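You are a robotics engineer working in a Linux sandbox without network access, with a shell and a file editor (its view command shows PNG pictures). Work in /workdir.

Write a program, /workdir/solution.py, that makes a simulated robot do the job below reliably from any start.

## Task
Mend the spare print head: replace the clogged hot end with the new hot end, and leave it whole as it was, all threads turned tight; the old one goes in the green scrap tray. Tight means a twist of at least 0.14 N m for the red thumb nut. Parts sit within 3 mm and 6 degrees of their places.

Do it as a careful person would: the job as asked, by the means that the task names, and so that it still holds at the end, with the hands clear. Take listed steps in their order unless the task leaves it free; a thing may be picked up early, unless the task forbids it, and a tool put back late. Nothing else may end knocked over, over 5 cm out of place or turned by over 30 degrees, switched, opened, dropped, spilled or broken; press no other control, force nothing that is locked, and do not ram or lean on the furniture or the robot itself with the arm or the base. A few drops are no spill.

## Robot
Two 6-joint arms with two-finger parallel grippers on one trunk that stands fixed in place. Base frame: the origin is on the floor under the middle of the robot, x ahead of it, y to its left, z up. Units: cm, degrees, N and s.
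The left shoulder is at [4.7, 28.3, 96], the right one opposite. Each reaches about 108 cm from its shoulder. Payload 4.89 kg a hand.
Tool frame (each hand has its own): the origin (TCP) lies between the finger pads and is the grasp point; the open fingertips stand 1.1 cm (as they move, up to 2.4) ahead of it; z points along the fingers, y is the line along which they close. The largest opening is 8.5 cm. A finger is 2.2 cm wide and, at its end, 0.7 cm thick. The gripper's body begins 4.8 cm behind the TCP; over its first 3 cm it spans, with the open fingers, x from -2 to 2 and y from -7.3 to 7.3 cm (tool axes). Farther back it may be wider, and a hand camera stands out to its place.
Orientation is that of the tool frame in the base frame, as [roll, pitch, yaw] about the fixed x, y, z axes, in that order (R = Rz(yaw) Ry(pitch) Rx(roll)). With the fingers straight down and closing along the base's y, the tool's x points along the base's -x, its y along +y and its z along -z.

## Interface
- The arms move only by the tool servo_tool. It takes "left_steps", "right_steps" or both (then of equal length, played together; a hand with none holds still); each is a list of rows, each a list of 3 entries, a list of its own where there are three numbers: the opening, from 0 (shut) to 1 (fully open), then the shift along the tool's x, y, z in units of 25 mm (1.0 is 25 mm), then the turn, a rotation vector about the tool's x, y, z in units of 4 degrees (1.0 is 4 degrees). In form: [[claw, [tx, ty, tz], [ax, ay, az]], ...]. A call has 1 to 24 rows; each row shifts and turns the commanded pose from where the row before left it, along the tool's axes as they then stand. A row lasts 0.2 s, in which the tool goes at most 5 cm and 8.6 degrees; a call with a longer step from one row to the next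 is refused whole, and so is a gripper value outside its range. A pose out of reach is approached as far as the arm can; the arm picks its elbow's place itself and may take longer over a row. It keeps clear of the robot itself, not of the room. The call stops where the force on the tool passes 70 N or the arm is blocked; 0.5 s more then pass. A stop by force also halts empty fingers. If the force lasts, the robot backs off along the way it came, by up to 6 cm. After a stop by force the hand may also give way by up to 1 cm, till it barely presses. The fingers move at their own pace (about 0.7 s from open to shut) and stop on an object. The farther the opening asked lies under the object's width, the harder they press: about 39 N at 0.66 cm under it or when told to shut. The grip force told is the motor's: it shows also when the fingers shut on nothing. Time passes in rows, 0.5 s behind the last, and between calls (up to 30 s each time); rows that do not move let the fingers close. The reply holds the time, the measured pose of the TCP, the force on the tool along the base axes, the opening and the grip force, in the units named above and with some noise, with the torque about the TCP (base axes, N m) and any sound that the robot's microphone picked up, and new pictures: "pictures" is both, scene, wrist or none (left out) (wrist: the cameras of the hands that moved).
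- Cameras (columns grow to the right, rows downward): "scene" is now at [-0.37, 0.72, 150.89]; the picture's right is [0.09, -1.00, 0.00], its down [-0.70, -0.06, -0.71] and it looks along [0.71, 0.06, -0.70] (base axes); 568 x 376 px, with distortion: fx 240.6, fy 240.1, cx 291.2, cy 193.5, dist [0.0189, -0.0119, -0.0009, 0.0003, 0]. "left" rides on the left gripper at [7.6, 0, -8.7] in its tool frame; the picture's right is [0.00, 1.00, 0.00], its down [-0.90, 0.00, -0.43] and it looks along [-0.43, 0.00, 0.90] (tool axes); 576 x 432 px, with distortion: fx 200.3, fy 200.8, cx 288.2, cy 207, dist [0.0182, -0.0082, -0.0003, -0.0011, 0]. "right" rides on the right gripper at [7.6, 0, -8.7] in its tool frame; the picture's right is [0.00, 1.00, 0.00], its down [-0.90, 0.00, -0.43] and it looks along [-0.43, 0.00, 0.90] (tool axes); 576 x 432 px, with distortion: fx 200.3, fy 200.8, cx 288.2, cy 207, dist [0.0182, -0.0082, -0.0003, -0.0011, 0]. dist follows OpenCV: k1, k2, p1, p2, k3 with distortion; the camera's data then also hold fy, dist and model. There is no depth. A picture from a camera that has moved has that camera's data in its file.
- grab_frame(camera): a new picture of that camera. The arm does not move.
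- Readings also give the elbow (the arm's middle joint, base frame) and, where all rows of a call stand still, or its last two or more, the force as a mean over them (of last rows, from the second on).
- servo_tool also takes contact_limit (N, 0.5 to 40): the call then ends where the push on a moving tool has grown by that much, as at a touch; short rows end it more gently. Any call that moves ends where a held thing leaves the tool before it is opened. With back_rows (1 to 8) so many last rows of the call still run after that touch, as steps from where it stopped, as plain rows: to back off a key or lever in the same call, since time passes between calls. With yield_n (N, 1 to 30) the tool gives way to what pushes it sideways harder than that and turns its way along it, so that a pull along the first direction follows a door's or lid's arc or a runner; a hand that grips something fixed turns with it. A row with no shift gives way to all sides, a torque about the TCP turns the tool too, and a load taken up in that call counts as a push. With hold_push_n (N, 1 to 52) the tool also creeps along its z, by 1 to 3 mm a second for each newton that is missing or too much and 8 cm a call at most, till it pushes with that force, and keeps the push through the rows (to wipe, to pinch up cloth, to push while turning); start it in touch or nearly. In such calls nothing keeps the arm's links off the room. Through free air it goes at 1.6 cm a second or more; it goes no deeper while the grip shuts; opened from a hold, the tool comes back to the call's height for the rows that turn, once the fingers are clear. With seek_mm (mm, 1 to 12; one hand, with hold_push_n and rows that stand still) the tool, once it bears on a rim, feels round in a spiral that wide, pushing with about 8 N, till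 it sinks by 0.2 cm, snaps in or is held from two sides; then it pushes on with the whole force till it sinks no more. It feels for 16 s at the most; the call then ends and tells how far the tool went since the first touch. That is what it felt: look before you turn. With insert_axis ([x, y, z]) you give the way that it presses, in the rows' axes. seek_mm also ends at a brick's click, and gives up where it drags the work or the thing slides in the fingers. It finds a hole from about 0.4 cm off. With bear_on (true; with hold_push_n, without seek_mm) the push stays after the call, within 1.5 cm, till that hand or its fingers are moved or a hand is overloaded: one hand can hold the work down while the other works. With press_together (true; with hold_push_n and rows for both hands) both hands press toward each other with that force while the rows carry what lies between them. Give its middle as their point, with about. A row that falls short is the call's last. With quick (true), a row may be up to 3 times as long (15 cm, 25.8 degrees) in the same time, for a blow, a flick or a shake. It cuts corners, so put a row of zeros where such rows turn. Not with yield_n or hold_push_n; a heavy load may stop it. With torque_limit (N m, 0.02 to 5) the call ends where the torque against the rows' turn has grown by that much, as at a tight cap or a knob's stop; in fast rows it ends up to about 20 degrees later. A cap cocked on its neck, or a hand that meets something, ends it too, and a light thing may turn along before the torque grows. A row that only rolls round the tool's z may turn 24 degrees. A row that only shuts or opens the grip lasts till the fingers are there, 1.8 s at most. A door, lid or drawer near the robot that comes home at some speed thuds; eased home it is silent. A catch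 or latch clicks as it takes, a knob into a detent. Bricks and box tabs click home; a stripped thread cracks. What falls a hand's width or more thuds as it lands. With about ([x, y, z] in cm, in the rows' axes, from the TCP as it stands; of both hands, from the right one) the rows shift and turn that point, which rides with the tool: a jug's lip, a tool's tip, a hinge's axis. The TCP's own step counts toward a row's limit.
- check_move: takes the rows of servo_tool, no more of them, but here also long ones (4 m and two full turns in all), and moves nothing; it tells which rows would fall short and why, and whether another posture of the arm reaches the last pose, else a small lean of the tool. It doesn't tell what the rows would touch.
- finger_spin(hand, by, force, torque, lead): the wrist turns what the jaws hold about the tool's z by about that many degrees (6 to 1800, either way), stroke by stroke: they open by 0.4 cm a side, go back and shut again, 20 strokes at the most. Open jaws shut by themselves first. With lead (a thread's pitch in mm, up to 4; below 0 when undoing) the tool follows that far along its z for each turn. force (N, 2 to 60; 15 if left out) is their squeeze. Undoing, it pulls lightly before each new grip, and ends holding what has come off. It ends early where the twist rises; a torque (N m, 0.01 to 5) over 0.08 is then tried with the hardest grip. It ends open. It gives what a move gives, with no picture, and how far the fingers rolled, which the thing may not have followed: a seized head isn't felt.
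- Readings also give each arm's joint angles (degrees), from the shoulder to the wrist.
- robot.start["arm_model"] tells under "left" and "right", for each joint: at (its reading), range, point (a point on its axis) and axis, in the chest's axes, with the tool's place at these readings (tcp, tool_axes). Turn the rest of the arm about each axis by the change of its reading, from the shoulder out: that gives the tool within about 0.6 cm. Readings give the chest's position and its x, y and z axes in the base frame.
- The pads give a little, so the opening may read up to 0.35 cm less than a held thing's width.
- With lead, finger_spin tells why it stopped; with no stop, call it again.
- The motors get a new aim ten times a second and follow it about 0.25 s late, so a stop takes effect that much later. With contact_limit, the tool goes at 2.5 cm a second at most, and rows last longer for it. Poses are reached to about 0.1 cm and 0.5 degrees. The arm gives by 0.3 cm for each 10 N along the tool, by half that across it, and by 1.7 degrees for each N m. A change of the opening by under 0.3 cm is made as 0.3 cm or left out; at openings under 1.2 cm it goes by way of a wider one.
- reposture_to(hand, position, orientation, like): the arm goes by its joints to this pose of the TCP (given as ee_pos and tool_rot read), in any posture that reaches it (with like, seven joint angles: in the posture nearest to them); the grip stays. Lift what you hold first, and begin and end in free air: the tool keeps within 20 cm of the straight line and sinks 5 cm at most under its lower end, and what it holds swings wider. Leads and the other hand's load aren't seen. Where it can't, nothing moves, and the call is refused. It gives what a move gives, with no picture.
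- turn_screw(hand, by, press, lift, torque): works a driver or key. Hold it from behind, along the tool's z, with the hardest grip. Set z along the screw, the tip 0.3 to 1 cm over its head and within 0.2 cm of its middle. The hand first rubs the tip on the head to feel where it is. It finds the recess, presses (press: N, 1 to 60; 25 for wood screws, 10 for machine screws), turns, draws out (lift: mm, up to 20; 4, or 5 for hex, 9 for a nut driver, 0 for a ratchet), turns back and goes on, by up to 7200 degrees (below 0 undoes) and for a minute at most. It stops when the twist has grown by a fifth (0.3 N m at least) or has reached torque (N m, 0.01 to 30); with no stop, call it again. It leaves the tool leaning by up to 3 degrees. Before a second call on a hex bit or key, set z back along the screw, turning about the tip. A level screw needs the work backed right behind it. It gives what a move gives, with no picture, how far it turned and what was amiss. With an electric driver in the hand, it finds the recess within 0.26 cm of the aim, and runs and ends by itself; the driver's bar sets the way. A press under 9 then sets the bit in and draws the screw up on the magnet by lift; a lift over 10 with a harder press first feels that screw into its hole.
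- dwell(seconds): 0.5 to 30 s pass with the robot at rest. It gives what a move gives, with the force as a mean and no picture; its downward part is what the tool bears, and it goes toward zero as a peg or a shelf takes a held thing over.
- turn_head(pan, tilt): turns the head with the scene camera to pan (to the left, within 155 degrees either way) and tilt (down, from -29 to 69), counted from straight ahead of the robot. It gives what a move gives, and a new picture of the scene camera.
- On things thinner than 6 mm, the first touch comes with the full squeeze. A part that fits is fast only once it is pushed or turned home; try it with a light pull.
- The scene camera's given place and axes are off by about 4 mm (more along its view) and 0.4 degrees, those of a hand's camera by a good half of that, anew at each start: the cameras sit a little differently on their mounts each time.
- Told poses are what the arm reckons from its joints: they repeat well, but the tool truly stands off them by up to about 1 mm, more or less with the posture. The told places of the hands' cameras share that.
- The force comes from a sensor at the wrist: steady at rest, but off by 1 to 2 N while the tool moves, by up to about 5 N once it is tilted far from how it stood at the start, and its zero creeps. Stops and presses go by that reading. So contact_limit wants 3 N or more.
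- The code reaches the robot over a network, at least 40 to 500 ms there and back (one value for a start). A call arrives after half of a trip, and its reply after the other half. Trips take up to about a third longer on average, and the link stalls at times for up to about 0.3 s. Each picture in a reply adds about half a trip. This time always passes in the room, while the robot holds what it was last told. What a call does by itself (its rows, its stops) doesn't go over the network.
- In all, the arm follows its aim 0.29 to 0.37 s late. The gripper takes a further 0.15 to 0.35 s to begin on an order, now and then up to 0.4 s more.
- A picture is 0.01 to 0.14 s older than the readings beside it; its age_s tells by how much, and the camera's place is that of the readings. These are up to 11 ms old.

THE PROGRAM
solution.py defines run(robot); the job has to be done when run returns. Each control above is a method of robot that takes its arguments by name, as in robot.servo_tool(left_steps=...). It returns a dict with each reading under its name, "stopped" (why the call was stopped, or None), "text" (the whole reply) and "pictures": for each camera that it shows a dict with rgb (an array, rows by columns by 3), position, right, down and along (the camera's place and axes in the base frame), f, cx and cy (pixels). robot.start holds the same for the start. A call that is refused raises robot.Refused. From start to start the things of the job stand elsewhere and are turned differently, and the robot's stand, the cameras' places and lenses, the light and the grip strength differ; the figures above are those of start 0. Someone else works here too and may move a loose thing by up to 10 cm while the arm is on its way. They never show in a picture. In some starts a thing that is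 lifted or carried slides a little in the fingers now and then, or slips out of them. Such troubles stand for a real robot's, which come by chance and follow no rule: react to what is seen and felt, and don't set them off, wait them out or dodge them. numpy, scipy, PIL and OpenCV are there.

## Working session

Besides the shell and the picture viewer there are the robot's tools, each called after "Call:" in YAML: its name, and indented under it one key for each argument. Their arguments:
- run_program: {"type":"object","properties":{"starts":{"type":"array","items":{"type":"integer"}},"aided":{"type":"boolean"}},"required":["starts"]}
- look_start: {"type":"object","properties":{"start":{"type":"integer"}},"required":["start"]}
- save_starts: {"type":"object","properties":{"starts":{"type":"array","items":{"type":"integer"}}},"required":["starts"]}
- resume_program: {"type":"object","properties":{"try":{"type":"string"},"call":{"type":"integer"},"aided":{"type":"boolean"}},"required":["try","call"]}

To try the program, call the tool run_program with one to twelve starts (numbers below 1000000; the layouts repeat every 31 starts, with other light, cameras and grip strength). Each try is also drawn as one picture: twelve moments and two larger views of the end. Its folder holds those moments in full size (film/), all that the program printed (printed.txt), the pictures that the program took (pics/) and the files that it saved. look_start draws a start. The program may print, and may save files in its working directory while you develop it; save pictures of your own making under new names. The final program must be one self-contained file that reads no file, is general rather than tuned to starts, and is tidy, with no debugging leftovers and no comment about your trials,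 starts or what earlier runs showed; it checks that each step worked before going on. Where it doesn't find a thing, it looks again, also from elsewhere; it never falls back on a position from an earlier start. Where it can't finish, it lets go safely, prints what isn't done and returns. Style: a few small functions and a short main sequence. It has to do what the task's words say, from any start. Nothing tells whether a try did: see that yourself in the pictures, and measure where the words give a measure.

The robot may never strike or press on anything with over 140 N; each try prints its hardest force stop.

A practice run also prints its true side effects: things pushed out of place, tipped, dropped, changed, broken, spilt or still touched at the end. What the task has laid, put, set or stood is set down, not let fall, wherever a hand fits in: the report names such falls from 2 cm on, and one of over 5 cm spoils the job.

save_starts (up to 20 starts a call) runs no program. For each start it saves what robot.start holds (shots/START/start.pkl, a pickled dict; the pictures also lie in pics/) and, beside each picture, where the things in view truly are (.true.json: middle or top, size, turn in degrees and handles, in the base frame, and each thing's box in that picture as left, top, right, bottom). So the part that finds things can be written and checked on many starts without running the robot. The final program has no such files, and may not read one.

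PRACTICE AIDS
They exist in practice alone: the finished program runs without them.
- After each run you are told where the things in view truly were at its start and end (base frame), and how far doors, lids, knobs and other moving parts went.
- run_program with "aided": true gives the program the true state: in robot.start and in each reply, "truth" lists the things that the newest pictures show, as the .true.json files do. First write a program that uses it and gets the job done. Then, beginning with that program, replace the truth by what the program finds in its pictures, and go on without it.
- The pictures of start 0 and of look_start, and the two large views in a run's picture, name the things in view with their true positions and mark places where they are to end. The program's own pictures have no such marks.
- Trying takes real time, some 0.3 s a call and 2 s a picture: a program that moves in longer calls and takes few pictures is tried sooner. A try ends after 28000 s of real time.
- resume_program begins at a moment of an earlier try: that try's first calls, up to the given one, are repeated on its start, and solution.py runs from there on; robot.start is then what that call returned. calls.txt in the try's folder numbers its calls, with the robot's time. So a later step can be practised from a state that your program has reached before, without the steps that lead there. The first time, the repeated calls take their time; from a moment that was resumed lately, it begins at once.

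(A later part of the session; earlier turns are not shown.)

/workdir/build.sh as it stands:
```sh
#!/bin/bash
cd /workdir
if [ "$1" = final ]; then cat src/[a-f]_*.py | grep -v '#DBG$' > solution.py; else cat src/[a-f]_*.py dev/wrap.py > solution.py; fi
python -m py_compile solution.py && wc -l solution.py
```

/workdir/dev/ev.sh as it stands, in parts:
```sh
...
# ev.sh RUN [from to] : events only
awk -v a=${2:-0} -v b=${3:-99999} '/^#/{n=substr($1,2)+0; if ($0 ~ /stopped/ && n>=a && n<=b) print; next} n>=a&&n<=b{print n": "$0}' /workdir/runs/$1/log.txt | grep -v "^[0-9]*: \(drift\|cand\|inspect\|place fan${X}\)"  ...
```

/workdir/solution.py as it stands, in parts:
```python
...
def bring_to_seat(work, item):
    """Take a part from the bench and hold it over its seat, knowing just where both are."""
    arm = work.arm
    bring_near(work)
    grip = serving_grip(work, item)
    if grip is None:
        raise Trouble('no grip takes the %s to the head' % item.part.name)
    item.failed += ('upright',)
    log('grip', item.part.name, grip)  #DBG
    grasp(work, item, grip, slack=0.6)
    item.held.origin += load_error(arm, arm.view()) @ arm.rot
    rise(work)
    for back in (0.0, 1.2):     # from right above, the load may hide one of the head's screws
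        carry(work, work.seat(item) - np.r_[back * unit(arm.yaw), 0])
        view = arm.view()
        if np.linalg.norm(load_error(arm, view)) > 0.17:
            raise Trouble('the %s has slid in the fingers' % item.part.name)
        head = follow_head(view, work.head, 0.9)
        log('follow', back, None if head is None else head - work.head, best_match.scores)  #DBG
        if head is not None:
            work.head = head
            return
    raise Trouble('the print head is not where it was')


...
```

Call:
run_program:
  starts: [136,143,144,147,151,153,155,156,160,162,164,165]

```text
start 136: the program ran to its end; ended at 1009 s after 477 calls; force stops 0; side effects: none; picture: runs/060_start136/film.png
truly, at the start (base frame, cm): spare print head middle [82.1, -5.6, 83.0], turned -27.0 degrees; new hot end middle [97.2, -9.6, 81.1], turned -47.0 degrees; fan shroud middle [83.6, -6.3, 83.6], turned -27.0 degrees; red thumb nut middle [82.0, -9.5, 85.7], turned -27.0 degrees; red thumb nut middle [85.3, -3.1, 85.7], turned -27.0 degrees; clogged hot end middle [84.1, -6.6, 83.0], turned -27.0 degrees; green scrap tray top [72.1, 7.8, 80.4], turned -45.0 degrees; cross screwdriver middle [73.5, 42.4, 92.5], turned 39.0 degrees; green scrap tray middle [72.1, 7.8, 81.1], turned -45.0 degrees; red spare gear middle [81.3, 22.6, 80.7], turned -5.0 degrees; wiping cloth middle [56.1, 58.7, 91.3], its own corners [[39.1, 58.9, 91.3], [55.2, 42.1, 91.4], [72.3, 58.3, 91.3], [56.2, 75.1, 91.3]], 100% lying open; blue spare gear middle [87.7, 21.2, 80.7], turned -25.0 degrees
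truly, at the end (base frame, cm): spare print head middle [82.3, -5.6, 83.0], turned -26.0 degrees; new hot end middle [84.4, -6.6, 83.0], turned -26.0 degrees; fan shroud middle [83.8, -6.4, 83.6], turned -26.0 degrees; red thumb nut middle [82.2, -9.6, 85.7], turned -157.0 degrees; red thumb nut middle [85.3, -3.1, 85.7], turned -161.0 degrees; clogged hot end middle [72.6, 7.4, 81.5], turned -45.0 degrees; green scrap tray top [72.1, 7.8, 80.4], turned -45.0 degrees; wiping cloth middle [56.1, 58.7, 91.3], its own corners [[39.1, 58.9, 91.3], [55.2, 42.1, 91.4], [72.3, 58.3, 91.3], [56.2, 75.1, 91.3]], 100% lying open; cross screwdriver middle [73.5, 42.4, 92.5], turned 39.0 degrees
truly, parts that move: dryer heat dial turns from 0 (shut) to 240 (open) degrees: 0 at the start, 0 to 0 on the way, 0 at the end; dryer start button slides from 0 (shut) to 2 (open) mm: -0 at the start, -0 to -0 on the way, -0 at the end
calls 477 time 1008.5 cpu 23

start 143: the program ran to its end; ended at 910 s after 453 calls; force stops 0; side effects: none; picture: runs/060_start143/film.png
truly, at the start (base frame, cm): spare print head middle [78.1, -4.2, 83.0], turned -59.0 degrees; new hot end middle [97.2, -14.4, 81.1], turned 175.0 degrees; fan shroud middle [79.0, -5.6, 83.6], turned -59.0 degrees; red thumb nut middle [75.9, -7.5, 85.7], turned -59.0 degrees; red thumb nut middle [82.0, -3.7, 85.7], turned -59.0 degrees; clogged hot end middle [79.3, -6.1, 83.0], turned -59.0 degrees; green scrap tray top [61.5, 11.3, 80.4], turned -45.0 degrees; cross screwdriver middle [62.9, 46.0, 92.5], turned 39.0 degrees; red spare gear middle [70.7, 26.2, 80.7], turned -5.0 degrees; green scrap tray middle [61.5, 11.3, 81.1], turned -45.0 degrees; blue spare gear middle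 [77.1, 24.7, 80.7], turned -25.0 degrees; yellow filament offcut middle [77.9, 29.9, 80.1], turned -37.0 degrees; yellow spare gear middle [77.8, 18.4, 80.7], turned -45.0 degrees; dryer heat dial middle [88.8, 21.7, 84.2], turned to 0.0 degrees (shut 0.0, open 240.0); printed case lid middle [85.9, 12.4, 80.8], turned -41.0 degrees; wiping cloth middle [45.5, 62.2, 91.3], its own corners [[28.5, 62.5, 91.3], [44.6, 45.6, 91.4], [61.7, 61.8, 91.3], [45.6, 78.6, 91.3]], 100% lying open
truly, at the end (base frame, cm): spare print head middle [78.3, -4.4, 83.0], turned -53.0 degrees; new hot end middle [79.6, -6.2, 83.0], turned -53.0 degrees; fan shroud middle [79.4, -5.7, 83.6], turned -54.0 degrees; red thumb nut middle [76.4, -7.9, 85.7], turned 160.0 degrees; red thumb nut middle [82.2, -3.6, 85.7], turned 175.0 degrees; clogged hot end middle [62.0, 11.1, 81.5], turned -45.0 degrees; green scrap tray top [61.5, 11.3, 80.4], turned -45.0 degrees; cross screwdriver middle [62.9, 46.0, 92.5], turned 39.0 degrees; wiping cloth middle [45.5, 62.2, 91.3], its own corners [[28.5, 62.5, 91.3], [44.6, 45.6, 91.4], [61.7, 61.8, 91.3], [45.6, 78.6, 91.3]], 100% lying open
truly, parts that move: dryer heat dial turns from 0 (shut) to 240 (open) degrees: 0 at the start, 0 to 0 on the way, 0 at the end; dryer start button slides from 0 (shut) to 2 (open) mm: -0 at the start, -0 to -0 on the way, -0 at the end
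calls 453 time 910.2 cpu 22

start 144: the program ran to its end; ended at 949 s after 461 calls; force stops 0; side effects: none; picture: runs/060_start144/film.png
truly, at the start (base frame, cm): spare print head middle [83.1, -4.1, 83.0], turned -50.0 degrees; new hot end middle [94.7, -14.2, 81.1], turned 81.0 degrees; fan shroud middle [84.2, -5.4, 83.6], turned -50.0 degrees; red thumb nut middle [81.5, -7.7, 85.7], turned -50.0 degrees; red thumb nut middle [87.0, -3.0, 85.7], turned -50.0 degrees; clogged hot end middle [84.6, -5.8, 83.0], turned -50.0 degrees; green scrap tray top [72.1, 7.8, 80.4], turned -45.0 degrees; cross screwdriver middle [73.5, 42.4, 92.5], turned 39.0 degrees; green scrap tray middle [72.1, 7.8, 81.1], turned -45.0 degrees; red spare gear middle [81.3, 22.6, 80.7], turned -5.0 degrees
truly, at the end (base frame, cm): spare print head middle [81.7, -5.3, 83.0], turned -48.0 degrees; new hot end middle [83.1, -7.0, 83.0], turned -48.0 degrees; fan shroud middle [82.7, -6.6, 83.6], turned -49.0 degrees; red thumb nut middle [80.1, -9.0, 85.7], turned 174.0 degrees; red thumb nut middle [85.5, -4.2, 85.7], turned 161.0 degrees; clogged hot end middle [72.6, 7.4, 81.5], turned -45.0 degrees; green scrap tray top [72.1, 7.8, 80.4], turned -45.0 degrees; wiping cloth middle [56.1, 58.7, 91.3], its own corners [[39.1, 58.9, 91.3], [55.2, 42.1, 91.4], [72.3, 58.3, 91.3], [56.2, 75.1, 91.3]], 100% lying open; cross screwdriver middle [73.5, 42.4, 92.5], turned 39.0 degrees
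truly, parts that move: dryer heat dial turns from 0 (shut) to 240 (open) degrees: 0 at the start, 0 to 0 on the way, 0 at the end; dryer start button slides from 0 (shut) to 2 (open) mm: -0 at the start, -0 to -0 on the way, -0 at the end
calls 461 time 948.8 cpu 22

start 147: the program ran to its end; ended at 1060 s after 496 calls; force stops 0; side effects: none; picture: runs/060_start147/film.png
truly, at the start (base frame, cm): spare print head middle [83.8, 7.3, 83.0], turned -11.0 degrees; new hot end middle [96.9, -6.7, 81.1], turned 0.0 degrees; fan shroud middle [85.4, 7.0, 83.6], turned -11.0 degrees; red thumb nut middle [84.7, 3.5, 85.7], turned -11.0 degrees; red thumb nut middle [86.1, 10.6, 85.7], turned -11.0 degrees; clogged hot end middle [86.0, 6.9, 83.0], turned -11.0 degrees; green scrap tray top [68.6, 18.4, 80.4], turned -45.0 degrees; cross screwdriver middle [70.0, 53.0, 92.5], turned 39.0 degrees; red spare gear middle [77.8, 33.2, 80.7], turned -5.0 degrees; green scrap tray middle [68.6, 18.4, 81.1], turned -45.0 degrees; blue spare gear middle [84.1, 31.8, 80.7], turned -25.0 degrees; yellow filament offcut middle [85.0, 36.9, 80.1], turned -37.0 degrees; yellow spare gear middle [84.9, 25.5, 80.7], turned -45.0 degrees; wiping cloth middle [52.6, 69.3, 91.3], its own corners [[35.5, 69.5, 91.3], [51.6, 52.7, 91.4], [68.8, 68.9, 91.3], [52.7, 85.7, 91.3]], 100% lying open; dryer heat dial middle [95.9, 28.7, 84.2], turned to 0.0 degrees (shut 0.0, open 240.0); printed case lid middle [93.0, 19.4, 80.8], turned -41.0 degrees
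truly, at the end (base frame, cm): spare print head middle [83.8, 7.2, 83.0], turned 4.0 degrees; new hot end middle [86.0, 7.3, 83.0], turned 4.0 degrees; fan shroud middle [85.5, 7.3, 83.6], turned 3.0 degrees; red thumb nut middle [85.7, 3.7, 85.7], turned -136.0 degrees; red thumb nut middle [85.2, 10.9, 85.7], turned -134.0 degrees; clogged hot end middle [69.1, 18.0, 81.5], turned -45.0 degrees; green scrap tray top [68.6, 18.4, 80.4], turned -45.0 degrees; cross screwdriver middle [70.0, 53.0, 92.5], turned 39.0 degrees; wiping cloth middle [52.6, 69.3, 91.3], its own corners [[35.5, 69.5, 91.3], [51.6, 52.7, 91.4], [68.8, 68.9, 91.3], [52.7, 85.7, 91.3]], 100% lying open
truly, parts that move: dryer heat dial turns from 0 (shut) to 240 (open) degrees: 0 at the start, 0 to 0 on the way, 0 at the end; dryer start button slides from 0 (shut) to 2 (open) mm: -0 at the start, -0 to -0 on the way, -0 at the end
calls 496 time 1060.3 cpu 25

start 151: the program ran to its end; ended at 1223 s after 540 calls; force stops 0; side effects: none; picture: runs/060_start151/film.png
truly, at the start (base frame, cm): spare print head middle [81.5, 14.3, 83.0], turned -27.0 degrees; new hot end middle [96.3, 5.7, 81.1], turned 105.0 degrees; fan shroud middle [82.9, 13.6, 83.6], turned -27.0 degrees; red thumb nut middle [81.3, 10.4, 85.7], turned -27.0 degrees; red thumb nut middle [84.6, 16.8, 85.7], turned -27.0 degrees; clogged hot end middle [83.5, 13.3, 83.0], turned -27.0 degrees; green scrap tray top [68.6, 25.5, 80.4], turned -45.0 degrees; cross screwdriver middle [70.0, 60.1, 92.5], turned 39.0 degrees; green scrap tray middle [68.6, 25.5, 81.1], turned -45.0 degrees; red spare gear middle [77.8, 40.3, 80.7], turned -5.0 degrees; blue spare gear middle [84.1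, 38.9, 80.7], turned -25.0 degrees; yellow spare gear middle [84.9, 32.5, 80.7], turned -45.0 degrees; yellow filament offcut middle [85.0, 44.0, 80.1], turned -37.0 degrees; wiping cloth middle [52.6, 76.4, 91.3], its own corners [[35.5, 76.6, 91.3], [51.6, 59.8, 91.4], [68.8, 76.0, 91.3], [52.7, 92.8, 91.3]], 100% lying open
truly, at the end (base frame, cm): spare print head middle [81.1, 14.8, 83.0], turned -33.0 degrees; new hot end middle [83.0, 13.6, 83.0], turned -33.0 degrees; fan shroud middle [82.4, 14.0, 83.6], turned -33.0 degrees; red thumb nut middle [80.5, 10.9, 85.7], turned -175.0 degrees; red thumb nut middle [84.5, 16.9, 85.7], turned -172.0 degrees; clogged hot end middle [68.9, 25.1, 81.5], turned -45.0 degrees; green scrap tray top [68.6, 25.5, 80.4], turned -45.0 degrees; cross screwdriver middle [70.0, 60.1, 92.5], turned 39.0 degrees; green scrap tray middle [68.6, 25.5, 81.1], turned -45.0 degrees
truly, parts that move: dryer heat dial turns from 0 (shut) to 240 (open) degrees: 0 at the start, 0 to 0 on the way, 0 at the end; dryer start button slides from 0 (shut) to 2 (open) mm: -0 at the start, -0 to -0 on the way, -0 at the end
put on: the fan shroud slipped out of the fingers
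put on: the thumb nut has slid in the fingers
calls 540 time 1223.0 cpu 28

start 153: the program ran to its end; ended at 948 s after 491 calls; force stops 0; side effects: none; picture: runs/060_start153/film.png
truly, at the start (base frame, cm): spare print head middle [86.7, -9.3, 83.0], turned -20.0 degrees; new hot end middle [93.0, -28.0, 81.1], turned -178.0 degrees; fan shroud middle [88.3, -9.8, 83.6], turned -20.0 degrees; red thumb nut middle [87.1, -13.2, 85.7], turned -20.0 degrees; red thumb nut middle [89.5, -6.5, 85.7], turned -20.0 degrees; green scrap tray top [68.6, 4.3, 80.4], turned -45.0 degrees; green scrap tray middle [68.6, 4.3, 81.1], turned -45.0 degrees; cross screwdriver middle [70.0, 38.9, 92.5], turned 39.0 degrees; red spare gear middle [77.8, 19.1, 80.7], turned -5.0 degrees; yellow spare gear middle [84.8, 11.3, 80.7], turned -45.0 degrees; blue spare gear middle [84.1, 17.7, 80.7], turned -25.0 degrees
truly, at the end (base frame, cm): spare print head middle [84.0, -10.2, 83.0], turned -18.0 degrees; new hot end middle [86.1, -11.0, 83.0], turned -17.0 degrees; fan shroud middle [85.5, -10.6, 83.6], turned -18.0 degrees; red thumb nut middle [84.4, -14.2, 85.7], turned -154.0 degrees; red thumb nut middle [86.6, -7.3, 85.7], turned -168.0 degrees; clogged hot end middle [69.0, 3.9, 81.5], turned -45.0 degrees; green scrap tray top [68.6, 4.3, 80.4], turned -45.0 degrees; wiping cloth middle [52.6, 55.2, 91.3], its own corners [[35.5, 55.4, 91.3], [51.6, 38.6, 91.4], [68.8, 54.8, 91.3], [52.6, 71.6, 91.3]], 100% lying open; cross screwdriver middle [70.0, 38.9, 92.5], turned 39.0 degrees
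truly, parts that move: dryer start button slides from 0 (shut) to 2 (open) mm: -0 at the start, -0 to -0 on the way, -0 at the end; dryer heat dial turns from 0 (shut) to 240 (open) degrees: 0 at the start, 0 to 0 on the way, 0 at the end
take off: the fan shroud slipped out of the fingers
calls 491 time 948.1 cpu 24

start 155: the program ran to its end; ended at 919 s after 461 calls; force stops 0; side effects: none; picture: runs/060_start155/film.png
truly, at the start (base frame, cm): spare print head middle [74.9, -3.9, 83.0], turned -62.0 degrees; new hot end middle [87.7, -9.8, 81.1], turned 175.0 degrees; fan shroud middle [75.7, -5.4, 83.6], turned -62.0 degrees; red thumb nut middle [72.5, -7.1, 85.7], turned -62.0 degrees; red thumb nut middle [78.8, -3.7, 85.7], turned -62.0 degrees; clogged hot end middle [75.9, -5.9, 83.0], turned -62.0 degrees; green scrap tray top [61.5, 11.3, 80.4], turned -45.0 degrees; green scrap tray middle [61.5, 11.3, 81.1], turned -45.0 degrees; cross screwdriver middle [62.9, 46.0, 92.5], turned 39.0 degrees; red spare gear middle [70.7, 26.2, 80.7], turned -5.0 degrees; yellow spare gear middle [77.8, 18.4, 80.7], turned -45.0 degrees; blue spare gear middle [77.1, 24.7, 80.7], turned -25.0 degrees; yellow filament offcut middle [77.9, 29.9, 80.1], turned -37.0 degrees
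truly, at the end (base frame, cm): spare print head middle [74.6, -4.3, 83.0], turned -63.0 degrees; new hot end middle [75.6, -6.3, 83.0], turned -61.0 degrees; fan shroud middle [75.3, -5.8, 83.6], turned -63.0 degrees; red thumb nut middle [72.1, -7.4, 85.7], turned -90.0 degrees; red thumb nut middle [78.5, -4.2, 85.7], turned 158.0 degrees; clogged hot end middle [61.9, 10.9, 81.5], turned -45.0 degrees; green scrap tray top [61.5, 11.3, 80.4], turned -45.0 degrees; cross screwdriver middle [62.9, 46.0, 92.5], turned 39.0 degrees; wiping cloth middle [45.5, 62.2, 91.3], its own corners [[28.5, 62.5, 91.3], [44.6, 45.6, 91.4], [61.7, 61.8, 91.3], [45.6, 78.6, 91.3]], 100% lying open
truly, parts that move: dryer start button slides from 0 (shut) to 2 (open) mm: -0 at the start, -0 to -0 on the way, -0 at the end; dryer heat dial turns from 0 (shut) to 240 (open) degrees: 0 at the start, 0 to 0 on the way, 0 at the end
calls 461 time 919.0 cpu 22

start 156: the program ran to its end; ended at 1091 s after 525 calls; force stops 0; side effects: none; picture: runs/060_start156/film.png
truly, at the start (base frame, cm): spare print head middle [76.8, 1.1, 83.0], turned -38.0 degrees; new hot end middle [92.1, -16.0, 81.1], turned 43.0 degrees; fan shroud middle [78.1, 0.1, 83.6], turned -38.0 degrees; red thumb nut middle [75.9, -2.7, 85.7], turned -38.0 degrees; red thumb nut middle [80.3, 2.9, 85.7], turned -38.0 degrees; clogged hot end middle [78.6, -0.3, 83.0], turned -38.0 degrees; green scrap tray top [65.1, 14.8, 80.4], turned -45.0 degrees; cross screwdriver middle [66.5, 49.5, 92.5], turned 39.0 degrees; red spare gear middle [74.2, 29.7, 80.7], turned -5.0 degrees; green scrap tray middle [65.1, 14.8, 81.1], turned -45.0 degrees; blue spare gear middle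 [80.6, 28.3, 80.7], turned -25.0 degrees; yellow filament offcut middle [81.4, 33.4, 80.1], turned -37.0 degrees; yellow spare gear middle [81.3, 21.9, 80.7], turned -45.0 degrees; wiping cloth middle [49.1, 65.8, 91.3], its own corners [[32.0, 66.0, 91.3], [48.1, 49.2, 91.4], [65.2, 65.4, 91.3], [49.1, 82.2, 91.3]], 100% lying open
truly, at the end (base frame, cm): spare print head middle [75.9, 1.1, 83.0], turned -34.0 degrees; new hot end middle [77.8, -0.2, 83.0], turned -34.0 degrees; fan shroud middle [77.3, 0.1, 83.6], turned -34.0 degrees; red thumb nut middle [75.3, -2.8, 85.7], turned -176.0 degrees; red thumb nut middle [79.3, 3.2, 85.7], turned -171.0 degrees; clogged hot end middle [65.5, 14.4, 81.5], turned -45.0 degrees; green scrap tray top [65.1, 14.8, 80.4], turned -45.0 degrees; cross screwdriver middle [66.5, 49.5, 92.5], turned 39.0 degrees; wiping cloth middle [49.1, 65.8, 91.3], its own corners [[32.0, 66.0, 91.3], [48.1, 49.2, 91.4], [65.2, 65.4, 91.3], [49.1, 82.2, 91.3]], 100% lying open
truly, parts that move: dryer heat dial turns from 0 (shut) to 240 (open) degrees: 0 at the start, 0 to 0 on the way, 0 at the end; dryer start button slides from 0 (shut) to 2 (open) mm: -0 at the start, -0 to -0 on the way, -0 at the end
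put on: the fingers did not shut on the fan shroud
put on: the fan shroud slipped out of the fingers
calls 525 time 1090.7 cpu 27

start 160: the program ran to its end; ended at 978 s after 461 calls; force stops 0; side effects: none; picture: runs/060_start160/film.png
truly, at the start (base frame, cm): spare print head middle [87.9, -9.1, 83.0], turned -60.0 degrees; new hot end middle [74.8, -11.9, 81.1], turned 171.0 degrees; fan shroud middle [88.7, -10.6, 83.6], turned -60.0 degrees; red thumb nut middle [85.6, -12.4, 85.7], turned -60.0 degrees; red thumb nut middle [91.9, -8.8, 85.7], turned -60.0 degrees; clogged hot end middle [89.0, -11.1, 83.0], turned -60.0 degrees; green scrap tray top [68.6, 4.2, 80.4], turned -45.0 degrees; cross screwdriver middle [70.0, 38.9, 92.5], turned 39.0 degrees; green scrap tray middle [68.6, 4.2, 81.1], turned -45.0 degrees; red spare gear middle [77.8, 19.1, 80.7], turned -5.0 degrees; blue spare gear middle [84.1, 17.7, 80.7], turned -25.0 degrees; yellow spare gear middle [84.9, 11.3, 80.7], turned -45.0 degrees; yellow filament offcut middle [85.0, 22.8, 80.1], turned -37.0 degrees; wiping cloth middle [52.6, 55.2, 91.3], its own corners [[35.5, 55.4, 91.3], [51.6, 38.6, 91.4], [68.8, 54.8, 91.3], [52.7, 71.6, 91.3]], 100% lying open
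truly, at the end (base frame, cm): spare print head middle [84.7, -10.7, 83.0], turned -56.0 degrees; new hot end middle [85.9, -12.6, 83.0], turned -56.0 degrees; fan shroud middle [85.6, -12.1, 83.6], turned -56.0 degrees; red thumb nut middle [82.6, -14.1, 85.7], turned 159.0 degrees; red thumb nut middle [88.6, -10.1, 85.7], turned 175.0 degrees; clogged hot end middle [69.2, 3.9, 81.5], turned -45.0 degrees; green scrap tray top [68.6, 4.2, 80.4], turned -45.0 degrees; wiping cloth middle [52.6, 55.2, 91.3], its own corners [[35.5, 55.4, 91.3], [51.6, 38.6, 91.4], [68.8, 54.8, 91.3], [52.7, 71.6, 91.3]], 100% lying open; cross screwdriver middle [70.0, 38.9, 92.5], turned 39.0 degrees
truly, parts that move: dryer start button slides from 0 (shut) to 2 (open) mm: -0 at the start, -0 to -0 on the way, -0 at the end; dryer heat dial turns from 0 (shut) to 240 (open) degrees: 0 at the start, 0 to 0 on the way, 0 at the end
calls 461 time 978.3 cpu 22

start 162: the program ran to its end; ended at 1215 s after 509 calls; force stops 0; side effects: none; picture: runs/060_start162/film.png
truly, at the start (base frame, cm): spare print head middle [81.9, -8.2, 83.0], turned -49.0 degrees; new hot end middle [98.6, -17.0, 81.1], turned 180.0 degrees; fan shroud middle [83.0, -9.4, 83.6], turned -49.0 degrees; red thumb nut middle [80.3, -11.8, 85.7], turned -49.0 degrees; red thumb nut middle [85.7, -7.1, 85.7], turned -49.0 degrees; clogged hot end middle [83.4, -9.9, 83.0], turned -49.0 degrees; green scrap tray top [68.6, 4.2, 80.4], turned -45.0 degrees; cross screwdriver middle [70.0, 38.9, 92.5], turned 39.0 degrees; green scrap tray middle [68.6, 4.2, 81.1], turned -45.0 degrees; red spare gear middle [77.8, 19.1, 80.7], turned -5.0 degrees; wiping cloth middle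 [52.6, 55.2, 91.3], its own corners [[35.5, 55.4, 91.3], [51.6, 38.6, 91.4], [68.8, 54.8, 91.3], [52.7, 71.6, 91.3]], 100% lying open
truly, at the end (base frame, cm): spare print head middle [82.0, -9.0, 83.0], turned -46.0 degrees; new hot end middle [83.6, -10.7, 83.0], turned -47.0 degrees; fan shroud middle [83.2, -10.2, 83.6], turned -47.0 degrees; red thumb nut middle [80.5, -12.7, 85.7], turned 173.0 degrees; red thumb nut middle [85.7, -7.8, 85.7], turned 175.0 degrees; clogged hot end middle [68.9, 3.7, 81.5], turned -45.0 degrees; green scrap tray top [68.6, 4.2, 80.4], turned -45.0 degrees; wiping cloth middle [52.6, 55.2, 91.3], its own corners [[35.5, 55.4, 91.3], [51.6, 38.6, 91.4], [68.8, 54.8, 91.3], [52.7, 71.6, 91.3]], 100% lying open; cross screwdriver middle [70.0, 38.9, 92.5], turned 39.0 degrees
truly, parts that move: dryer start button slides from 0 (shut) to 2 (open) mm: -0 at the start, -0 to -0 on the way, -0 at the end; dryer heat dial turns from 0 (shut) to 240 (open) degrees: 0 at the start, 0 to 0 on the way, 0 at the end
calls 509 time 1214.4 cpu 26

start 164: the program ran to its end; ended at 989 s after 488 calls; force stops 0; side effects: none; picture: runs/060_start164/film.png
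truly, at the start (base frame, cm): spare print head middle [82.6, 3.7, 83.0], turned -50.0 degrees; new hot end middle [95.5, -9.6, 81.1], turned -176.0 degrees; fan shroud middle [83.6, 2.5, 83.6], turned -50.0 degrees; red thumb nut middle [80.9, 0.2, 85.7], turned -50.0 degrees; red thumb nut middle [86.4, 4.8, 85.7], turned -50.0 degrees; green scrap tray top [65.1, 14.8, 80.4], turned -45.0 degrees; cross screwdriver middle [66.5, 49.5, 92.5], turned 39.0 degrees; green scrap tray middle [65.1, 14.8, 81.1], turned -45.0 degrees; red spare gear middle [74.2, 29.7, 80.7], turned -5.0 degrees; blue spare gear middle [80.6, 28.3, 80.7], turned -25.0 degrees; yellow spare gear middle [81.3, 21.9, 80.7], turned -45.0 degrees; yellow filament offcut middle [81.4, 33.4, 80.1], turned -37.0 degrees; dryer heat dial middle [92.4, 25.2, 84.2], turned to 0.0 degrees (shut 0.0, open 240.0); wiping cloth middle [49.1, 65.8, 91.3], its own corners [[32.0, 66.0, 91.3], [48.1, 49.2, 91.4], [65.2, 65.4, 91.3], [49.1, 82.2, 91.3]], 100% lying open
truly, at the end (base frame, cm): spare print head middle [82.0, 3.0, 83.0], turned -49.0 degrees; new hot end middle [83.5, 1.4, 83.0], turned -49.0 degrees; fan shroud middle [83.0, 1.8, 83.6], turned -49.0 degrees; red thumb nut middle [80.4, -0.6, 85.7], turned 174.0 degrees; red thumb nut middle [85.8, 4.2, 85.7], turned 155.0 degrees; clogged hot end middle [65.4, 14.2, 81.5], turned -45.0 degrees; green scrap tray top [65.1, 14.8, 80.4], turned -45.0 degrees; cross screwdriver middle [66.5, 49.5, 92.5], turned 39.0 degrees; wiping cloth middle [49.1, 65.8, 91.3], its own corners [[32.0, 66.0, 91.3], [48.1, 49.2, 91.4], [65.2, 65.4, 91.3], [49.1, 82.2, 91.3]], 100% lying open
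truly, parts that move: dryer heat dial turns from 0 (shut) to 240 (open) degrees: 0 at the start, 0 to 0 on the way, 0 at the end; dryer start button slides from 0 (shut) to 2 (open) mm: -0 at the start, -0 to -0 on the way, -0 at the end
calls 488 time 988.7 cpu 24

start 165: the program ran to its end; ended at 996 s after 463 calls; force stops 0; side effects: none; picture: runs/060_start165/film.png
truly, at the start (base frame, cm): spare print head middle [81.9, -2.3, 83.0], turned -49.0 degrees; new hot end middle [93.8, -12.4, 81.1], turned -4.0 degrees; fan shroud middle [82.9, -3.5, 83.6], turned -49.0 degrees; red thumb nut middle [80.2, -5.9, 85.7], turned -49.0 degrees; red thumb nut middle [85.7, -1.1, 85.7], turned -49.0 degrees; clogged hot end middle [83.3, -4.0, 83.0], turned -49.0 degrees; green scrap tray top [68.6, 11.3, 80.4], turned -45.0 degrees; cross screwdriver middle [70.0, 46.0, 92.5], turned 39.0 degrees; red spare gear middle [77.8, 26.2, 80.7], turned -5.0 degrees; green scrap tray middle [68.6, 11.3, 81.1], turned -45.0 degrees; wiping cloth middle [52.6, 62.2, 91.3], its own corners [[35.5, 62.5, 91.3], [51.6, 45.6, 91.4], [68.8, 61.8, 91.3], [52.7, 78.6, 91.3]], 100% lying open; blue spare gear middle [84.1, 24.7, 80.7], turned -25.0 degrees; yellow filament offcut middle [85.0, 29.9, 80.1], turned -37.0 degrees; yellow spare gear middle [84.9, 18.4, 80.7], turned -45.0 degrees; dryer heat dial middle [95.9, 21.7, 84.2], turned to 0.0 degrees (shut 0.0, open 240.0)
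truly, at the end (base frame, cm): spare print head middle [80.5, -3.3, 83.0], turned -51.0 degrees; new hot end middle [81.9, -5.0, 83.0], turned -50.0 degrees; fan shroud middle [81.6, -4.6, 83.6], turned -51.0 degrees; red thumb nut middle [78.8, -6.8, 85.7], turned 170.0 degrees; red thumb nut middle [84.4, -2.2, 85.7], turned 164.0 degrees; clogged hot end middle [69.0, 10.9, 81.5], turned -45.0 degrees; green scrap tray top [68.6, 11.3, 80.4], turned -45.0 degrees; cross screwdriver middle [70.0, 46.0, 92.5], turned 39.0 degrees; wiping cloth middle [52.6, 62.2, 91.3], its own corners [[35.5, 62.5, 91.3], [51.6, 45.6, 91.4], [68.8, 61.8, 91.3], [52.7, 78.6, 91.3]], 100% lying open
truly, parts that move: dryer heat dial turns from 0 (shut) to 240 (open) degrees: 0 at the start, 0 to 0 on the way, 0 at the end; dryer start button slides from 0 (shut) to 2 (open) mm: -0 at the start, -0 to -0 on the way, -0 at the end
calls 463 time 995.4 cpu 22
```

```bash
cd /workdir; n=$(grep -n "STEP put_on thumb nut" runs/060_start155/log.txt | tail -1 | cut -d: -f1); tail -n +$n runs/060_start155/log.txt | grep "limit\|hold_push\|^height\|^follow\|^grip\|^seat\|TROUBLE" | sed "s/{'contact_limit': /cl/; s/'torque_limit': /tl/; s/'hold_push_n': /hp/; s/ (right hand): the torque.*/ TQ/; s/ (right hand): the force.*/ F/; s/ aim.*//" | cut -c1-165; grep -h "^follow 1.2" runs/060_*/log.txt | cut -c1-120
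```

```text
grip thumb nut (270, -6)
#389 t768.5 r n23 cl3.5} [86.89, -1.11, 82.77] [180.0, 6.0, -119.8] j6 -42.9 w 3.65 F [0.4, -1.1, 0.9] Mz 0.03 
grip_error thumb nut [-0.03  0.    0.  ] [0.85]
grip_error thumb nut [ 0.01 -0.01  0.  ] [0.79]
follow 0.0 [-0.01  0.03  0.    0.14] [0.63, 0.98, 0.35, 0.98]
#395 t775.8 r n4 cl3.5} [72.18, -7.34, 89.19] [-179.8, 5.9, -151.5] j6 -11.5 w 2.16 F [0.0, -0.9, 0.4] Mz 0.03 
#396 t779.3 r n17 cl4.0} [72.19, -7.34, 87.93] [-180.0, 6.0, -151.4] j6 -11.6 w 2.16 F [0.6, -0.3, 1.1] Mz 0.05 stopped in row 15 F
seat thumb nut [-0.01 -0.01 -0.13]
#403 t789.0 r n1 cl3.5} [72.4, -7.28, 90.61] [-179.9, -0.2, 118.7] j6 78.5 w 0.0 F [-0.5, -0.2, 1.0] Mz 0.02 
#404 t792.0 r n21 cl3.5} [72.4, -7.28, 89.69] [-179.9, -0.2, 118.7] j6 78.5 w 0.0 F [-0.6, -0.2, 1.9] Mz 0.01 stopped in row 12 F
height thumb nut -0.13
#407 t798.0 r n6 cl3.5} [72.31, -7.27, 88.47] [-180.0, 0.1, -0.9] j6 -161.8 w 3.01 F [-0.2, -0.8, 1.2] Mz 0.02 
#411 t805.2 r n14 {tl0.08} [72.2, -7.43, 88.45] [179.8, 0.2, 35.2] j6 162.2 w 2.11 F [-3.0, -3.8, 4.1] Mz 0.03 
#415 t817.6 r n14 {tl0.08} [72.38, -7.32, 88.4] [180.0, -0.1, 35.5] j6 161.8 w 2.11 F [0.1, 0.1, 3.4] Mz 0.02 
#419 t828.3 r n14 {tl0.08} [72.37, -7.34, 88.36] [180.0, -0.2, 35.2] j6 162.0 w 2.11 F [-0.1, -0.2, 3.2] Mz 0.03 
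#423 t838.9 r n14 {tl0.08} [72.35, -7.37, 88.3] [180.0, -0.2, 35.4] j6 161.8 w 2.11 F [-0.3, -0.6, 1.6] Mz 0.02 
#427 t849.3 r n14 {tl0.08} [72.34, -7.32, 88.37] [-179.9, -0.1, 35.3] j6 162.0 w 2.11 F [0.2, -1.3, 2.5] Mz 0.02 
#431 t860.8 r n14 {tl0.08} [72.34, -7.35, 88.36] [-180.0, -0.1, 35.1] j6 162.2 w 2.11 F [-0.6, -0.1, 3.4] Mz 0.02 
#435 t871.8 r n16 {hp15.0, tl0.1} [72.33, -7.31, 88.31] [-179.8, 0.1, -144.6] j6 -18.0 w 2.11 F [-3.9, -2.4, 15.2] Mz 0.03 
#440 t881.5 r n16 {hp15.0, tl0.1} [72.26, -7.52, 88.61] [179.7, -0.1, -68.8] j6 -94.0 w 2.11 F [-1.2, -1.3, 2.2] Mz -0.06 stopped in row 9 TQ
#445 t891.3 r n16 {hp15.0, tl0.26} [72.29, -7.44, 88.59] [-179.9, -0.3, -20.6] j6 -142.1 w 2.16 F [-0.5, -0.9, 0.9] Mz -0.11 stopped in row 7 TQ
#450 t899.0 r n16 {hp15.0, tl0.26} [72.44, -7.48, 88.31] [179.9, -0.1, -19.3] j6 -143.5 w 2.11 F [0.1, -0.4, 1.3] Mz -0.18 stopped in row 9 TQ
#456 t907.3 r n1 cl3.5} [72.38, -7.27, 90.65] [-179.9, 0.0, 119.1] j6 78.2 w 0.0 F [-0.4, -0.9, 0.3] Mz -0.01 
#457 t911.4 r n22 cl3.5} [72.41, -7.27, 89.22] [-179.9, 0.0, 119.1] j6 78.2 w 0.0 F [-0.2, -0.2, 1.7] Mz 0.01 stopped in row 18 F
height thumb nut -0.6
```

Call:
run_program:
  starts: [124]

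```text
start 124: the program ran to its end; ended at 1182 s after 532 calls; force stops 0; side effects: none; picture: runs/061_start124/film.png
truly, at the start (base frame, cm): spare print head middle [74.9, -3.9, 83.0], turned -62.0 degrees; new hot end middle [87.7, -9.8, 81.1], turned 175.0 degrees; fan shroud middle [75.7, -5.4, 83.6], turned -62.0 degrees; red thumb nut middle [72.5, -7.1, 85.7], turned -62.0 degrees; red thumb nut middle [78.8, -3.7, 85.7], turned -62.0 degrees; clogged hot end middle [75.9, -5.9, 83.0], turned -62.0 degrees; green scrap tray top [61.5, 11.3, 80.4], turned -45.0 degrees; cross screwdriver middle [62.9, 46.0, 92.5], turned 39.0 degrees; green scrap tray middle [61.5, 11.3, 81.1], turned -45.0 degrees; red spare gear middle [70.7, 26.2, 80.7], turned -5.0 degrees; yellow spare gear middle [77.8, 18.4, 80.7], turned -45.0 degrees; blue spare gear middle [77.1, 24.8, 80.7], turned -25.0 degrees; yellow filament offcut middle [77.9, 29.9, 80.1], turned -37.0 degrees
truly, at the end (base frame, cm): spare print head middle [74.4, -4.3, 83.0], turned -56.0 degrees; new hot end middle [75.7, -6.1, 83.0], turned -56.0 degrees; fan shroud middle [75.4, -5.6, 83.6], turned -56.0 degrees; red thumb nut middle [72.3, -7.6, 85.7], turned 56.0 degrees; red thumb nut middle [78.3, -3.6, 85.7], turned 163.0 degrees; clogged hot end middle [62.0, 11.0, 81.5], turned -45.0 degrees; green scrap tray top [61.5, 11.3, 80.4], turned -45.0 degrees; cross screwdriver middle [62.9, 46.0, 92.5], turned 39.0 degrees; wiping cloth middle [45.5, 62.3, 91.3], its own corners [[28.4, 62.5, 91.3], [44.6, 45.7, 91.4], [61.7, 61.9, 91.3], [45.5, 78.6, 91.3]], 100% lying open
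truly, parts that move: dryer start button slides from 0 (shut) to 2 (open) mm: -0 at the start, -0 to -0 on the way, -0 at the end; dryer heat dial turns from 0 (shut) to 240 (open) degrees: 0 at the start, 0 to 0 on the way, 0 at the end
put on: the thumb nut slipped out of the fingers
calls 532 time 1182.0 cpu 26
```

```bash
cd /workdir && grep -h "^follow\|^seat\|TROUBLE" runs/061_start124/log.txt | cut -c1-120; echo; grep -h "^follow" runs/060_*/log.txt | python -c "
import sys,re
v=[sorted(eval(l[l.rindex('['):]))[-2] for l in sys.stdin]; print(sorted(v)[:8])"; grep -h "^seat" runs/060_*/log.txt | awk '{print $2,$3,$NF}' | sort | awk '{a[$1$2]=a[$1$2]" "$3} END{for(k in a)print k,a[k]}' | tr -d ']'; grep -c seek_mm runs/060_*/log.txt | tr '\n' ' ' | sed 's/runs.060_start//g; s/.log.txt//g'
```

```text
follow 0.0 [-0.    0.01  0.    0.04] [0.98, 0.99, 0.63, 0.6]
seat new hot end [0.01 0.02 0.21]
follow 0.0 [ 0.02 -0.06  0.    0.22] [0.91, 0.84, 0.99, 0.36]
seat fan shroud [-0.05  0.03  0.02]
follow 0.0 [ 0.    0.02  0.   -0.01] [0.99, 0.6, 0.98, 0.33]
seat thumb nut [-0.06 -0.01  0.67]
TROUBLE the thumb nut slipped out of the fingers
follow 0.0 [ 0.    0.02  0.   -0.01] [0.97, 0.99, 0.98, 0.37]
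seat thumb nut [-0.04  0.02  0.61]

[0.94, 0.95, 0.95, 0.96, 0.96, 0.96, 0.96, 0.96]
newhot  -0.02 -0.02 -0.03 -0.03 0.02 0.02 0.02 0.17 0.21 0.28  
fanshroud  -0.01 0.01 0.01 0.01 0.01 0.01 0.01 0.02 0.03 0.04 3.83 4.28
thumbnut  -0.11 -0.11 -0.11 -0.12 -0.12 -0.12 -0.12 -0.13 -0.13 -0.14 -0.14 -0.15 -0.15 -0.16 -0.16 -0.26 0.22 0.72 0.73 0.74 0.78 0.79 0.81 0.84
136:0 143:0 144:0 147:3 151:3 153:1 155:0 156:1 160:0 162:1 164:3 165:1 
```

```bash
cd /workdir && n=$(grep -n "TROUBLE the thumb nut slipped" runs/061_start124/log.txt | cut -d: -f1); sed -n "$((n-14)),$((n+3))p" runs/061_start124/log.txt | grep -v "^drift" | sed "s/{'contact_limit': /cl/; s/'hold_push_n': /hp/; s/ (right hand): the force.*/ F/" | cut -c1-330; tail -n +$n runs/061_start124/log.txt | grep -m2 "^fit" | cut -c1-120; echo; grep -h seek_mm runs/06[01]_*/log.txt | sed 's/.*seek_mm.: 3}//; s/ j6.* w / w /' | cut -c1-260 | head -8
```

```text
#382 t872.1 r n5  [73.58, -3.15, 91.45] [-179.8, 0.0, -55.2] j6 -104.8 w 8.48 F [1.1, -0.2, -1.7] Mz 0.01  aim [0.03 0.03 0.05]
#383 pic right
cand print head [(0.95, [75.3, -5.6, 80.0, 305.0])]
inspect print head [ 75.39  -5.58  80.   305.12] [0.99, 0.99, 0.99, 0.99]
grip thumb nut (90, 0)
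#384 t875.7 r n9  [81.69, 4.45, 90.62] [-179.8, -0.2, -152.8] j6 -4.3 w 3.64 F [-0.1, 0.0, -1.3] Mz 0.0  aim [-0.01 -0.07 -0.02]
#385 t881.2 r n23 cl3.5} [81.68, 4.37, 82.72] [-179.8, -0.2, -152.8] j6 -4.4 w 3.64 F [0.2, -0.4, -0.9] Mz 0.01  aim [0.   0.01 0.1 ]
#386 t882.9 r n1  [81.69, 4.37, 82.73] [-179.8, -0.2, -152.3] j6 -4.9 w 2.16 F [0.4, -0.4, -1.0] Mz -0.03  aim [-0.01  0.01  0.04]
#387 pic right
grip_error thumb nut [0.02 0.04 0.  ] [0.89]
#388 t885.1 r n4  [81.72, 4.38, 90.07] [-179.8, -0.2, -152.3] j6 -4.9 w 2.16 F [0.6, -0.3, -1.7] Mz -0.04  aim [-0.04 -0.   -0.03]
#389 t887.9 r n15  [79.67, 1.74, 90.05] [-179.8, -0.2, 39.8] j6 161.9 w 0.0 F [0.3, 0.0, -1.6] Mz -0.01 stopped in row 10 (right hand): the held thing left the tool; the commanded pose is now the measured one aim [-7.2  -9.43 -0.02]
TROUBLE the thumb nut slipped out of the fingers
STEP put_on thumb nut
#390 t889.4 r n1  [79.68, 1.73, 90.06] [-179.9, -0.1, 39.8] j6 161.8 w 1.28 F [0.5, -0.2, -1.5] Mz -0.01  aim [-0.01  0.01 -0.01]
#391 t890.5 r n1  [79.66, 1.72, 90.58] [-179.9, -0.2, 39.8] j6 161.9 w 1.28 F [0.9, -0.2, -1.7] Mz -0.01  aim [0.01 0.02 0.01]
fit thumb nut [0.9] [86.16 -2.76 81.05] up [-0.35  0.93 -0.06] [220.81  25.49 210.61  25.18]
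fit thumb nut [0.85] [ 86.38 -13.84  80.92] up [-0.    0.01  1.  ] [ 42.66 170.6   70.81 170.98]

 [85.35, 7.12, 84.75] [179.9, -0.3, 2.9] w 2.39 F [4.8, -2.2, 8.5] Mz -0.01  aim [0.4  0.22 0.3 ]
 [85.27, 10.73, 87.85] [-179.9, -0.1, 92.1] w 2.12 F [0.4, 0.2, 1.8] Mz 0.02 stopped in row 24 (left hand): it sank and bears again, or is held from two sides; the commanded pose is now the measured one ['stopped in row 24 (left hand): it sank and bears again,
#430 t912.7 l n24 {'hold_push_n': 8, 'seek_mm': 3, 'insert_axis': [0.3056953049631057, 0.004985315063229551, 0.9521163411880053]} [85.54, 4.24, 88.16] [-179.8, 18.1, 92.5] w 2.12 F [0.7, -1.9, 2.5] Mz 0.02 stopped in row 11 (left hand): it sank and bears again
#273 t617.9 l n24 {'hold_push_n': 8, 'seek_mm': 3, 'insert_axis': [-0.10452846326765348, -0.0034715292615381567, 0.9945158364005516]} [82.6, 13.93, 85.02] [-179.7, -6.5, -31.1] w 2.39 F [6.9, 1.5, 6.4] Mz -0.03  aim [0.14 0.08 0.19]
#334 t752.9 l n24 {'hold_push_n': 8, 'seek_mm': 3, 'insert_axis': [0.2079116908177593, 0.0017071887535961006, 0.978146110930192]} [82.94, 14.36, 87.07] [179.8, 11.9, 58.4] w 3.99 F [0.0, -2.9, 10.6] Mz -0.05  aim [0.29 0.05 3.89]
 [84.5, 16.95, 87.92] [-179.7, -0.3, 57.7] w 2.13 F [-0.1, 1.0, 1.4] Mz 0.0 stopped in row 24 (left hand): it sank and bears again, or is held from two sides; the commanded pose is now the measured one ['stopped in row 24 (left hand): it sank and bears again, 
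 [85.52, -10.78, 84.56] [-179.6, 0.2, -16.7] w 2.4 F [0.7, 6.7, 6.8] Mz -0.09  aim [-0.04  0.15  0.28]
#459 t947.6 r n24 {'hold_push_n': 8, 'seek_mm': 3, 'insert_axis': [0.20278729535651244, 1.1102230246251565e-16, 0.9792228106217657]} [75.69, -2.31, 88.04] [179.7, 12.3, 51.2] w 2.11 F [-2.7, -7.7, 8.2] Mz 0.0  aim [ 0.33 -0.12  0.92]
```

```bash
cd /workdir && ./build.sh && sed -i 's/for back in (0.0, 1.2)/for back in (1.2, 0.0)/' solution.py && grep -c "for back in (1.2" solution.py
```

```text
1495 solution.py
1
```

Call:
run_program:
  starts: [124,126]

```text
start 124: the program ran to its end; ended at 1143 s after 508 calls; force stops 0; side effects: none; picture: runs/062_start124/film.png
truly, at the start (base frame, cm): spare print head middle [74.9, -3.9, 83.0], turned -62.0 degrees; new hot end middle [87.7, -9.8, 81.1], turned 175.0 degrees; fan shroud middle [75.7, -5.4, 83.6], turned -62.0 degrees; red thumb nut middle [72.5, -7.1, 85.7], turned -62.0 degrees; red thumb nut middle [78.8, -3.7, 85.7], turned -62.0 degrees; clogged hot end middle [75.9, -5.9, 83.0], turned -62.0 degrees; green scrap tray top [61.5, 11.3, 80.4], turned -45.0 degrees; cross screwdriver middle [62.9, 46.0, 92.5], turned 39.0 degrees; green scrap tray middle [61.5, 11.3, 81.1], turned -45.0 degrees; red spare gear middle [70.7, 26.2, 80.7], turned -5.0 degrees; yellow spare gear middle [77.8, 18.4, 80.7], turned -45.0 degrees; blue spare gear middle [77.1, 24.8, 80.7], turned -25.0 degrees; yellow filament offcut middle [77.9, 29.9, 80.1], turned -37.0 degrees
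truly, at the end (base frame, cm): spare print head middle [75.0, -4.1, 83.0], turned -61.0 degrees; new hot end middle [76.1, -6.1, 83.0], turned -61.0 degrees; fan shroud middle [75.8, -5.6, 83.6], turned -61.0 degrees; red thumb nut middle [72.7, -7.3, 85.7], turned -166.0 degrees; red thumb nut middle [78.9, -3.8, 85.7], turned 160.0 degrees; clogged hot end middle [62.0, 11.0, 81.5], turned -45.0 degrees; green scrap tray top [61.5, 11.3, 80.4], turned -45.0 degrees; cross screwdriver middle [62.9, 46.0, 92.5], turned 39.0 degrees; wiping cloth middle [45.5, 62.3, 91.3], its own corners [[28.4, 62.5, 91.3], [44.6, 45.7, 91.4], [61.7, 61.9, 91.3], [45.5, 78.6, 91.3]], 100% lying open
truly, parts that move: dryer start button slides from 0 (shut) to 2 (open) mm: -0 at the start, -0 to -0 on the way, -0 at the end; dryer heat dial turns from 0 (shut) to 240 (open) degrees: 0 at the start, 0 to 0 on the way, 0 at the end
put on: the thumb nut slipped out of the fingers
calls 508 time 1143.3 cpu 26

start 126: the program ran to its end; ended at 1084 s after 490 calls; force stops 0; side effects: none; picture: runs/062_start126/film.png
truly, at the start (base frame, cm): spare print head middle [81.2, 6.0, 83.0], turned -43.0 degrees; new hot end middle [79.8, -8.0, 81.1], turned -108.0 degrees; fan shroud middle [82.4, 4.9, 83.6], turned -43.0 degrees; red thumb nut middle [80.0, 2.2, 85.7], turned -43.0 degrees; red thumb nut middle [84.9, 7.5, 85.7], turned -43.0 degrees; clogged hot end middle [82.9, 4.5, 83.0], turned -43.0 degrees; green scrap tray top [61.5, 18.4, 80.4], turned -45.0 degrees; green scrap tray middle [61.5, 18.4, 81.1], turned -45.0 degrees; red spare gear middle [70.7, 33.2, 80.7], turned -5.0 degrees; cross screwdriver middle [62.9, 53.0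, 92.5], turned 39.0 degrees; yellow spare gear middle [77.8, 25.5, 80.7], turned -45.0 degrees; blue spare gear middle [77.1, 31.8, 80.7], turned -25.0 degrees; yellow filament offcut middle [77.9, 36.9, 80.1], turned -37.0 degrees; printed case lid middle [85.9, 19.4, 80.8], turned -41.0 degrees
truly, at the end (base frame, cm): spare print head middle [81.1, 6.8, 83.0], turned -39.0 degrees; new hot end middle [82.8, 5.4, 83.0], turned -39.0 degrees; fan shroud middle [82.3, 5.8, 83.6], turned -38.0 degrees; red thumb nut middle [80.2, 2.9, 85.7], turned 178.0 degrees; red thumb nut middle [84.6, 8.6, 85.7], turned -178.0 degrees; clogged hot end middle [62.0, 18.1, 81.5], turned -45.0 degrees; green scrap tray top [61.5, 18.4, 80.4], turned -45.0 degrees; cross screwdriver middle [62.9, 53.0, 92.5], turned 39.0 degrees; wiping cloth middle [45.5, 69.3, 91.3], its own corners [[28.5, 69.5, 91.3], [44.6, 52.7, 91.4], [61.7, 68.9, 91.3], [45.6, 85.7, 91.3]], 100% lying open; green scrap tray middle [61.5, 18.4, 81.1], turned -45.0 degrees; red spare gear middle [70.7, 33.2, 80.7], turned -5.0 degrees
truly, parts that move: dryer start button slides from 0 (shut) to 2 (open) mm: -0 at the start, -0 to -0 on the way, -0 at the end; dryer heat dial turns from 0 (shut) to 240 (open) degrees: 0 at the start, 0 to 0 on the way, 0 at the end
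put on: the thumb nut has slid in the fingers
calls 490 time 1084.1 cpu 27
```

```bash
cd /workdir && grep -h "^follow\|^seat\|TROUBLE" runs/062_*/log.txt | cut -c1-100; ./build.sh final
```

```text
follow 1.2 [ 0.01 -0.01  0.    0.06] [0.99, 0.98, 0.62, 0.35]
seat new hot end [-0.05  0.05  0.15]
follow 1.2 None [0.43, 0.84, 0.99, 0.37]
follow 0.0 [ 0.01 -0.05  0.    0.16] [0.91, 0.84, 0.99, 0.35]
seat fan shroud [ 0.02 -0.01  4.41]
follow 1.2 [ 0.02  0.01  0.   -0.16] [0.98, 0.57, 0.97, 0.39]
seat thumb nut [0.03 0.06 0.79]
TROUBLE the thumb nut slipped out of the fingers
follow 1.2 [-0.03 -0.01  0.   -0.06] [0.98, 0.94, 0.99, 0.36]
seat thumb nut [0.05 0.01 0.8 ]
follow 1.2 [0.   0.01 0.   0.11] [0.99, 0.99, 0.58, 0.73]
seat new hot end [ 0.11 -0.01  0.24]
follow 1.2 None [0.83, 0.97, 0.99, 0.5]
follow 0.0 [ 0.01  0.05  0.   -0.02] [0.99, 0.97, 0.98, 0.44]
seat fan shroud [0.04 0.01 4.36]
follow 1.2 [ 0.01  0.01  0.   -0.01] [0.99, 0.43, 0.98, 0.43]
seat thumb nut [ 0.03 -0.07  0.74]
TROUBLE the thumb nut has slid in the fingers
follow 1.2 [ 0.02  0.04  0.   -0.  ] [0.98, 0.99, 0.99, 0.42]
seat thumb nut [ 0.04 -0.07  0.73]
1418 solution.py
```

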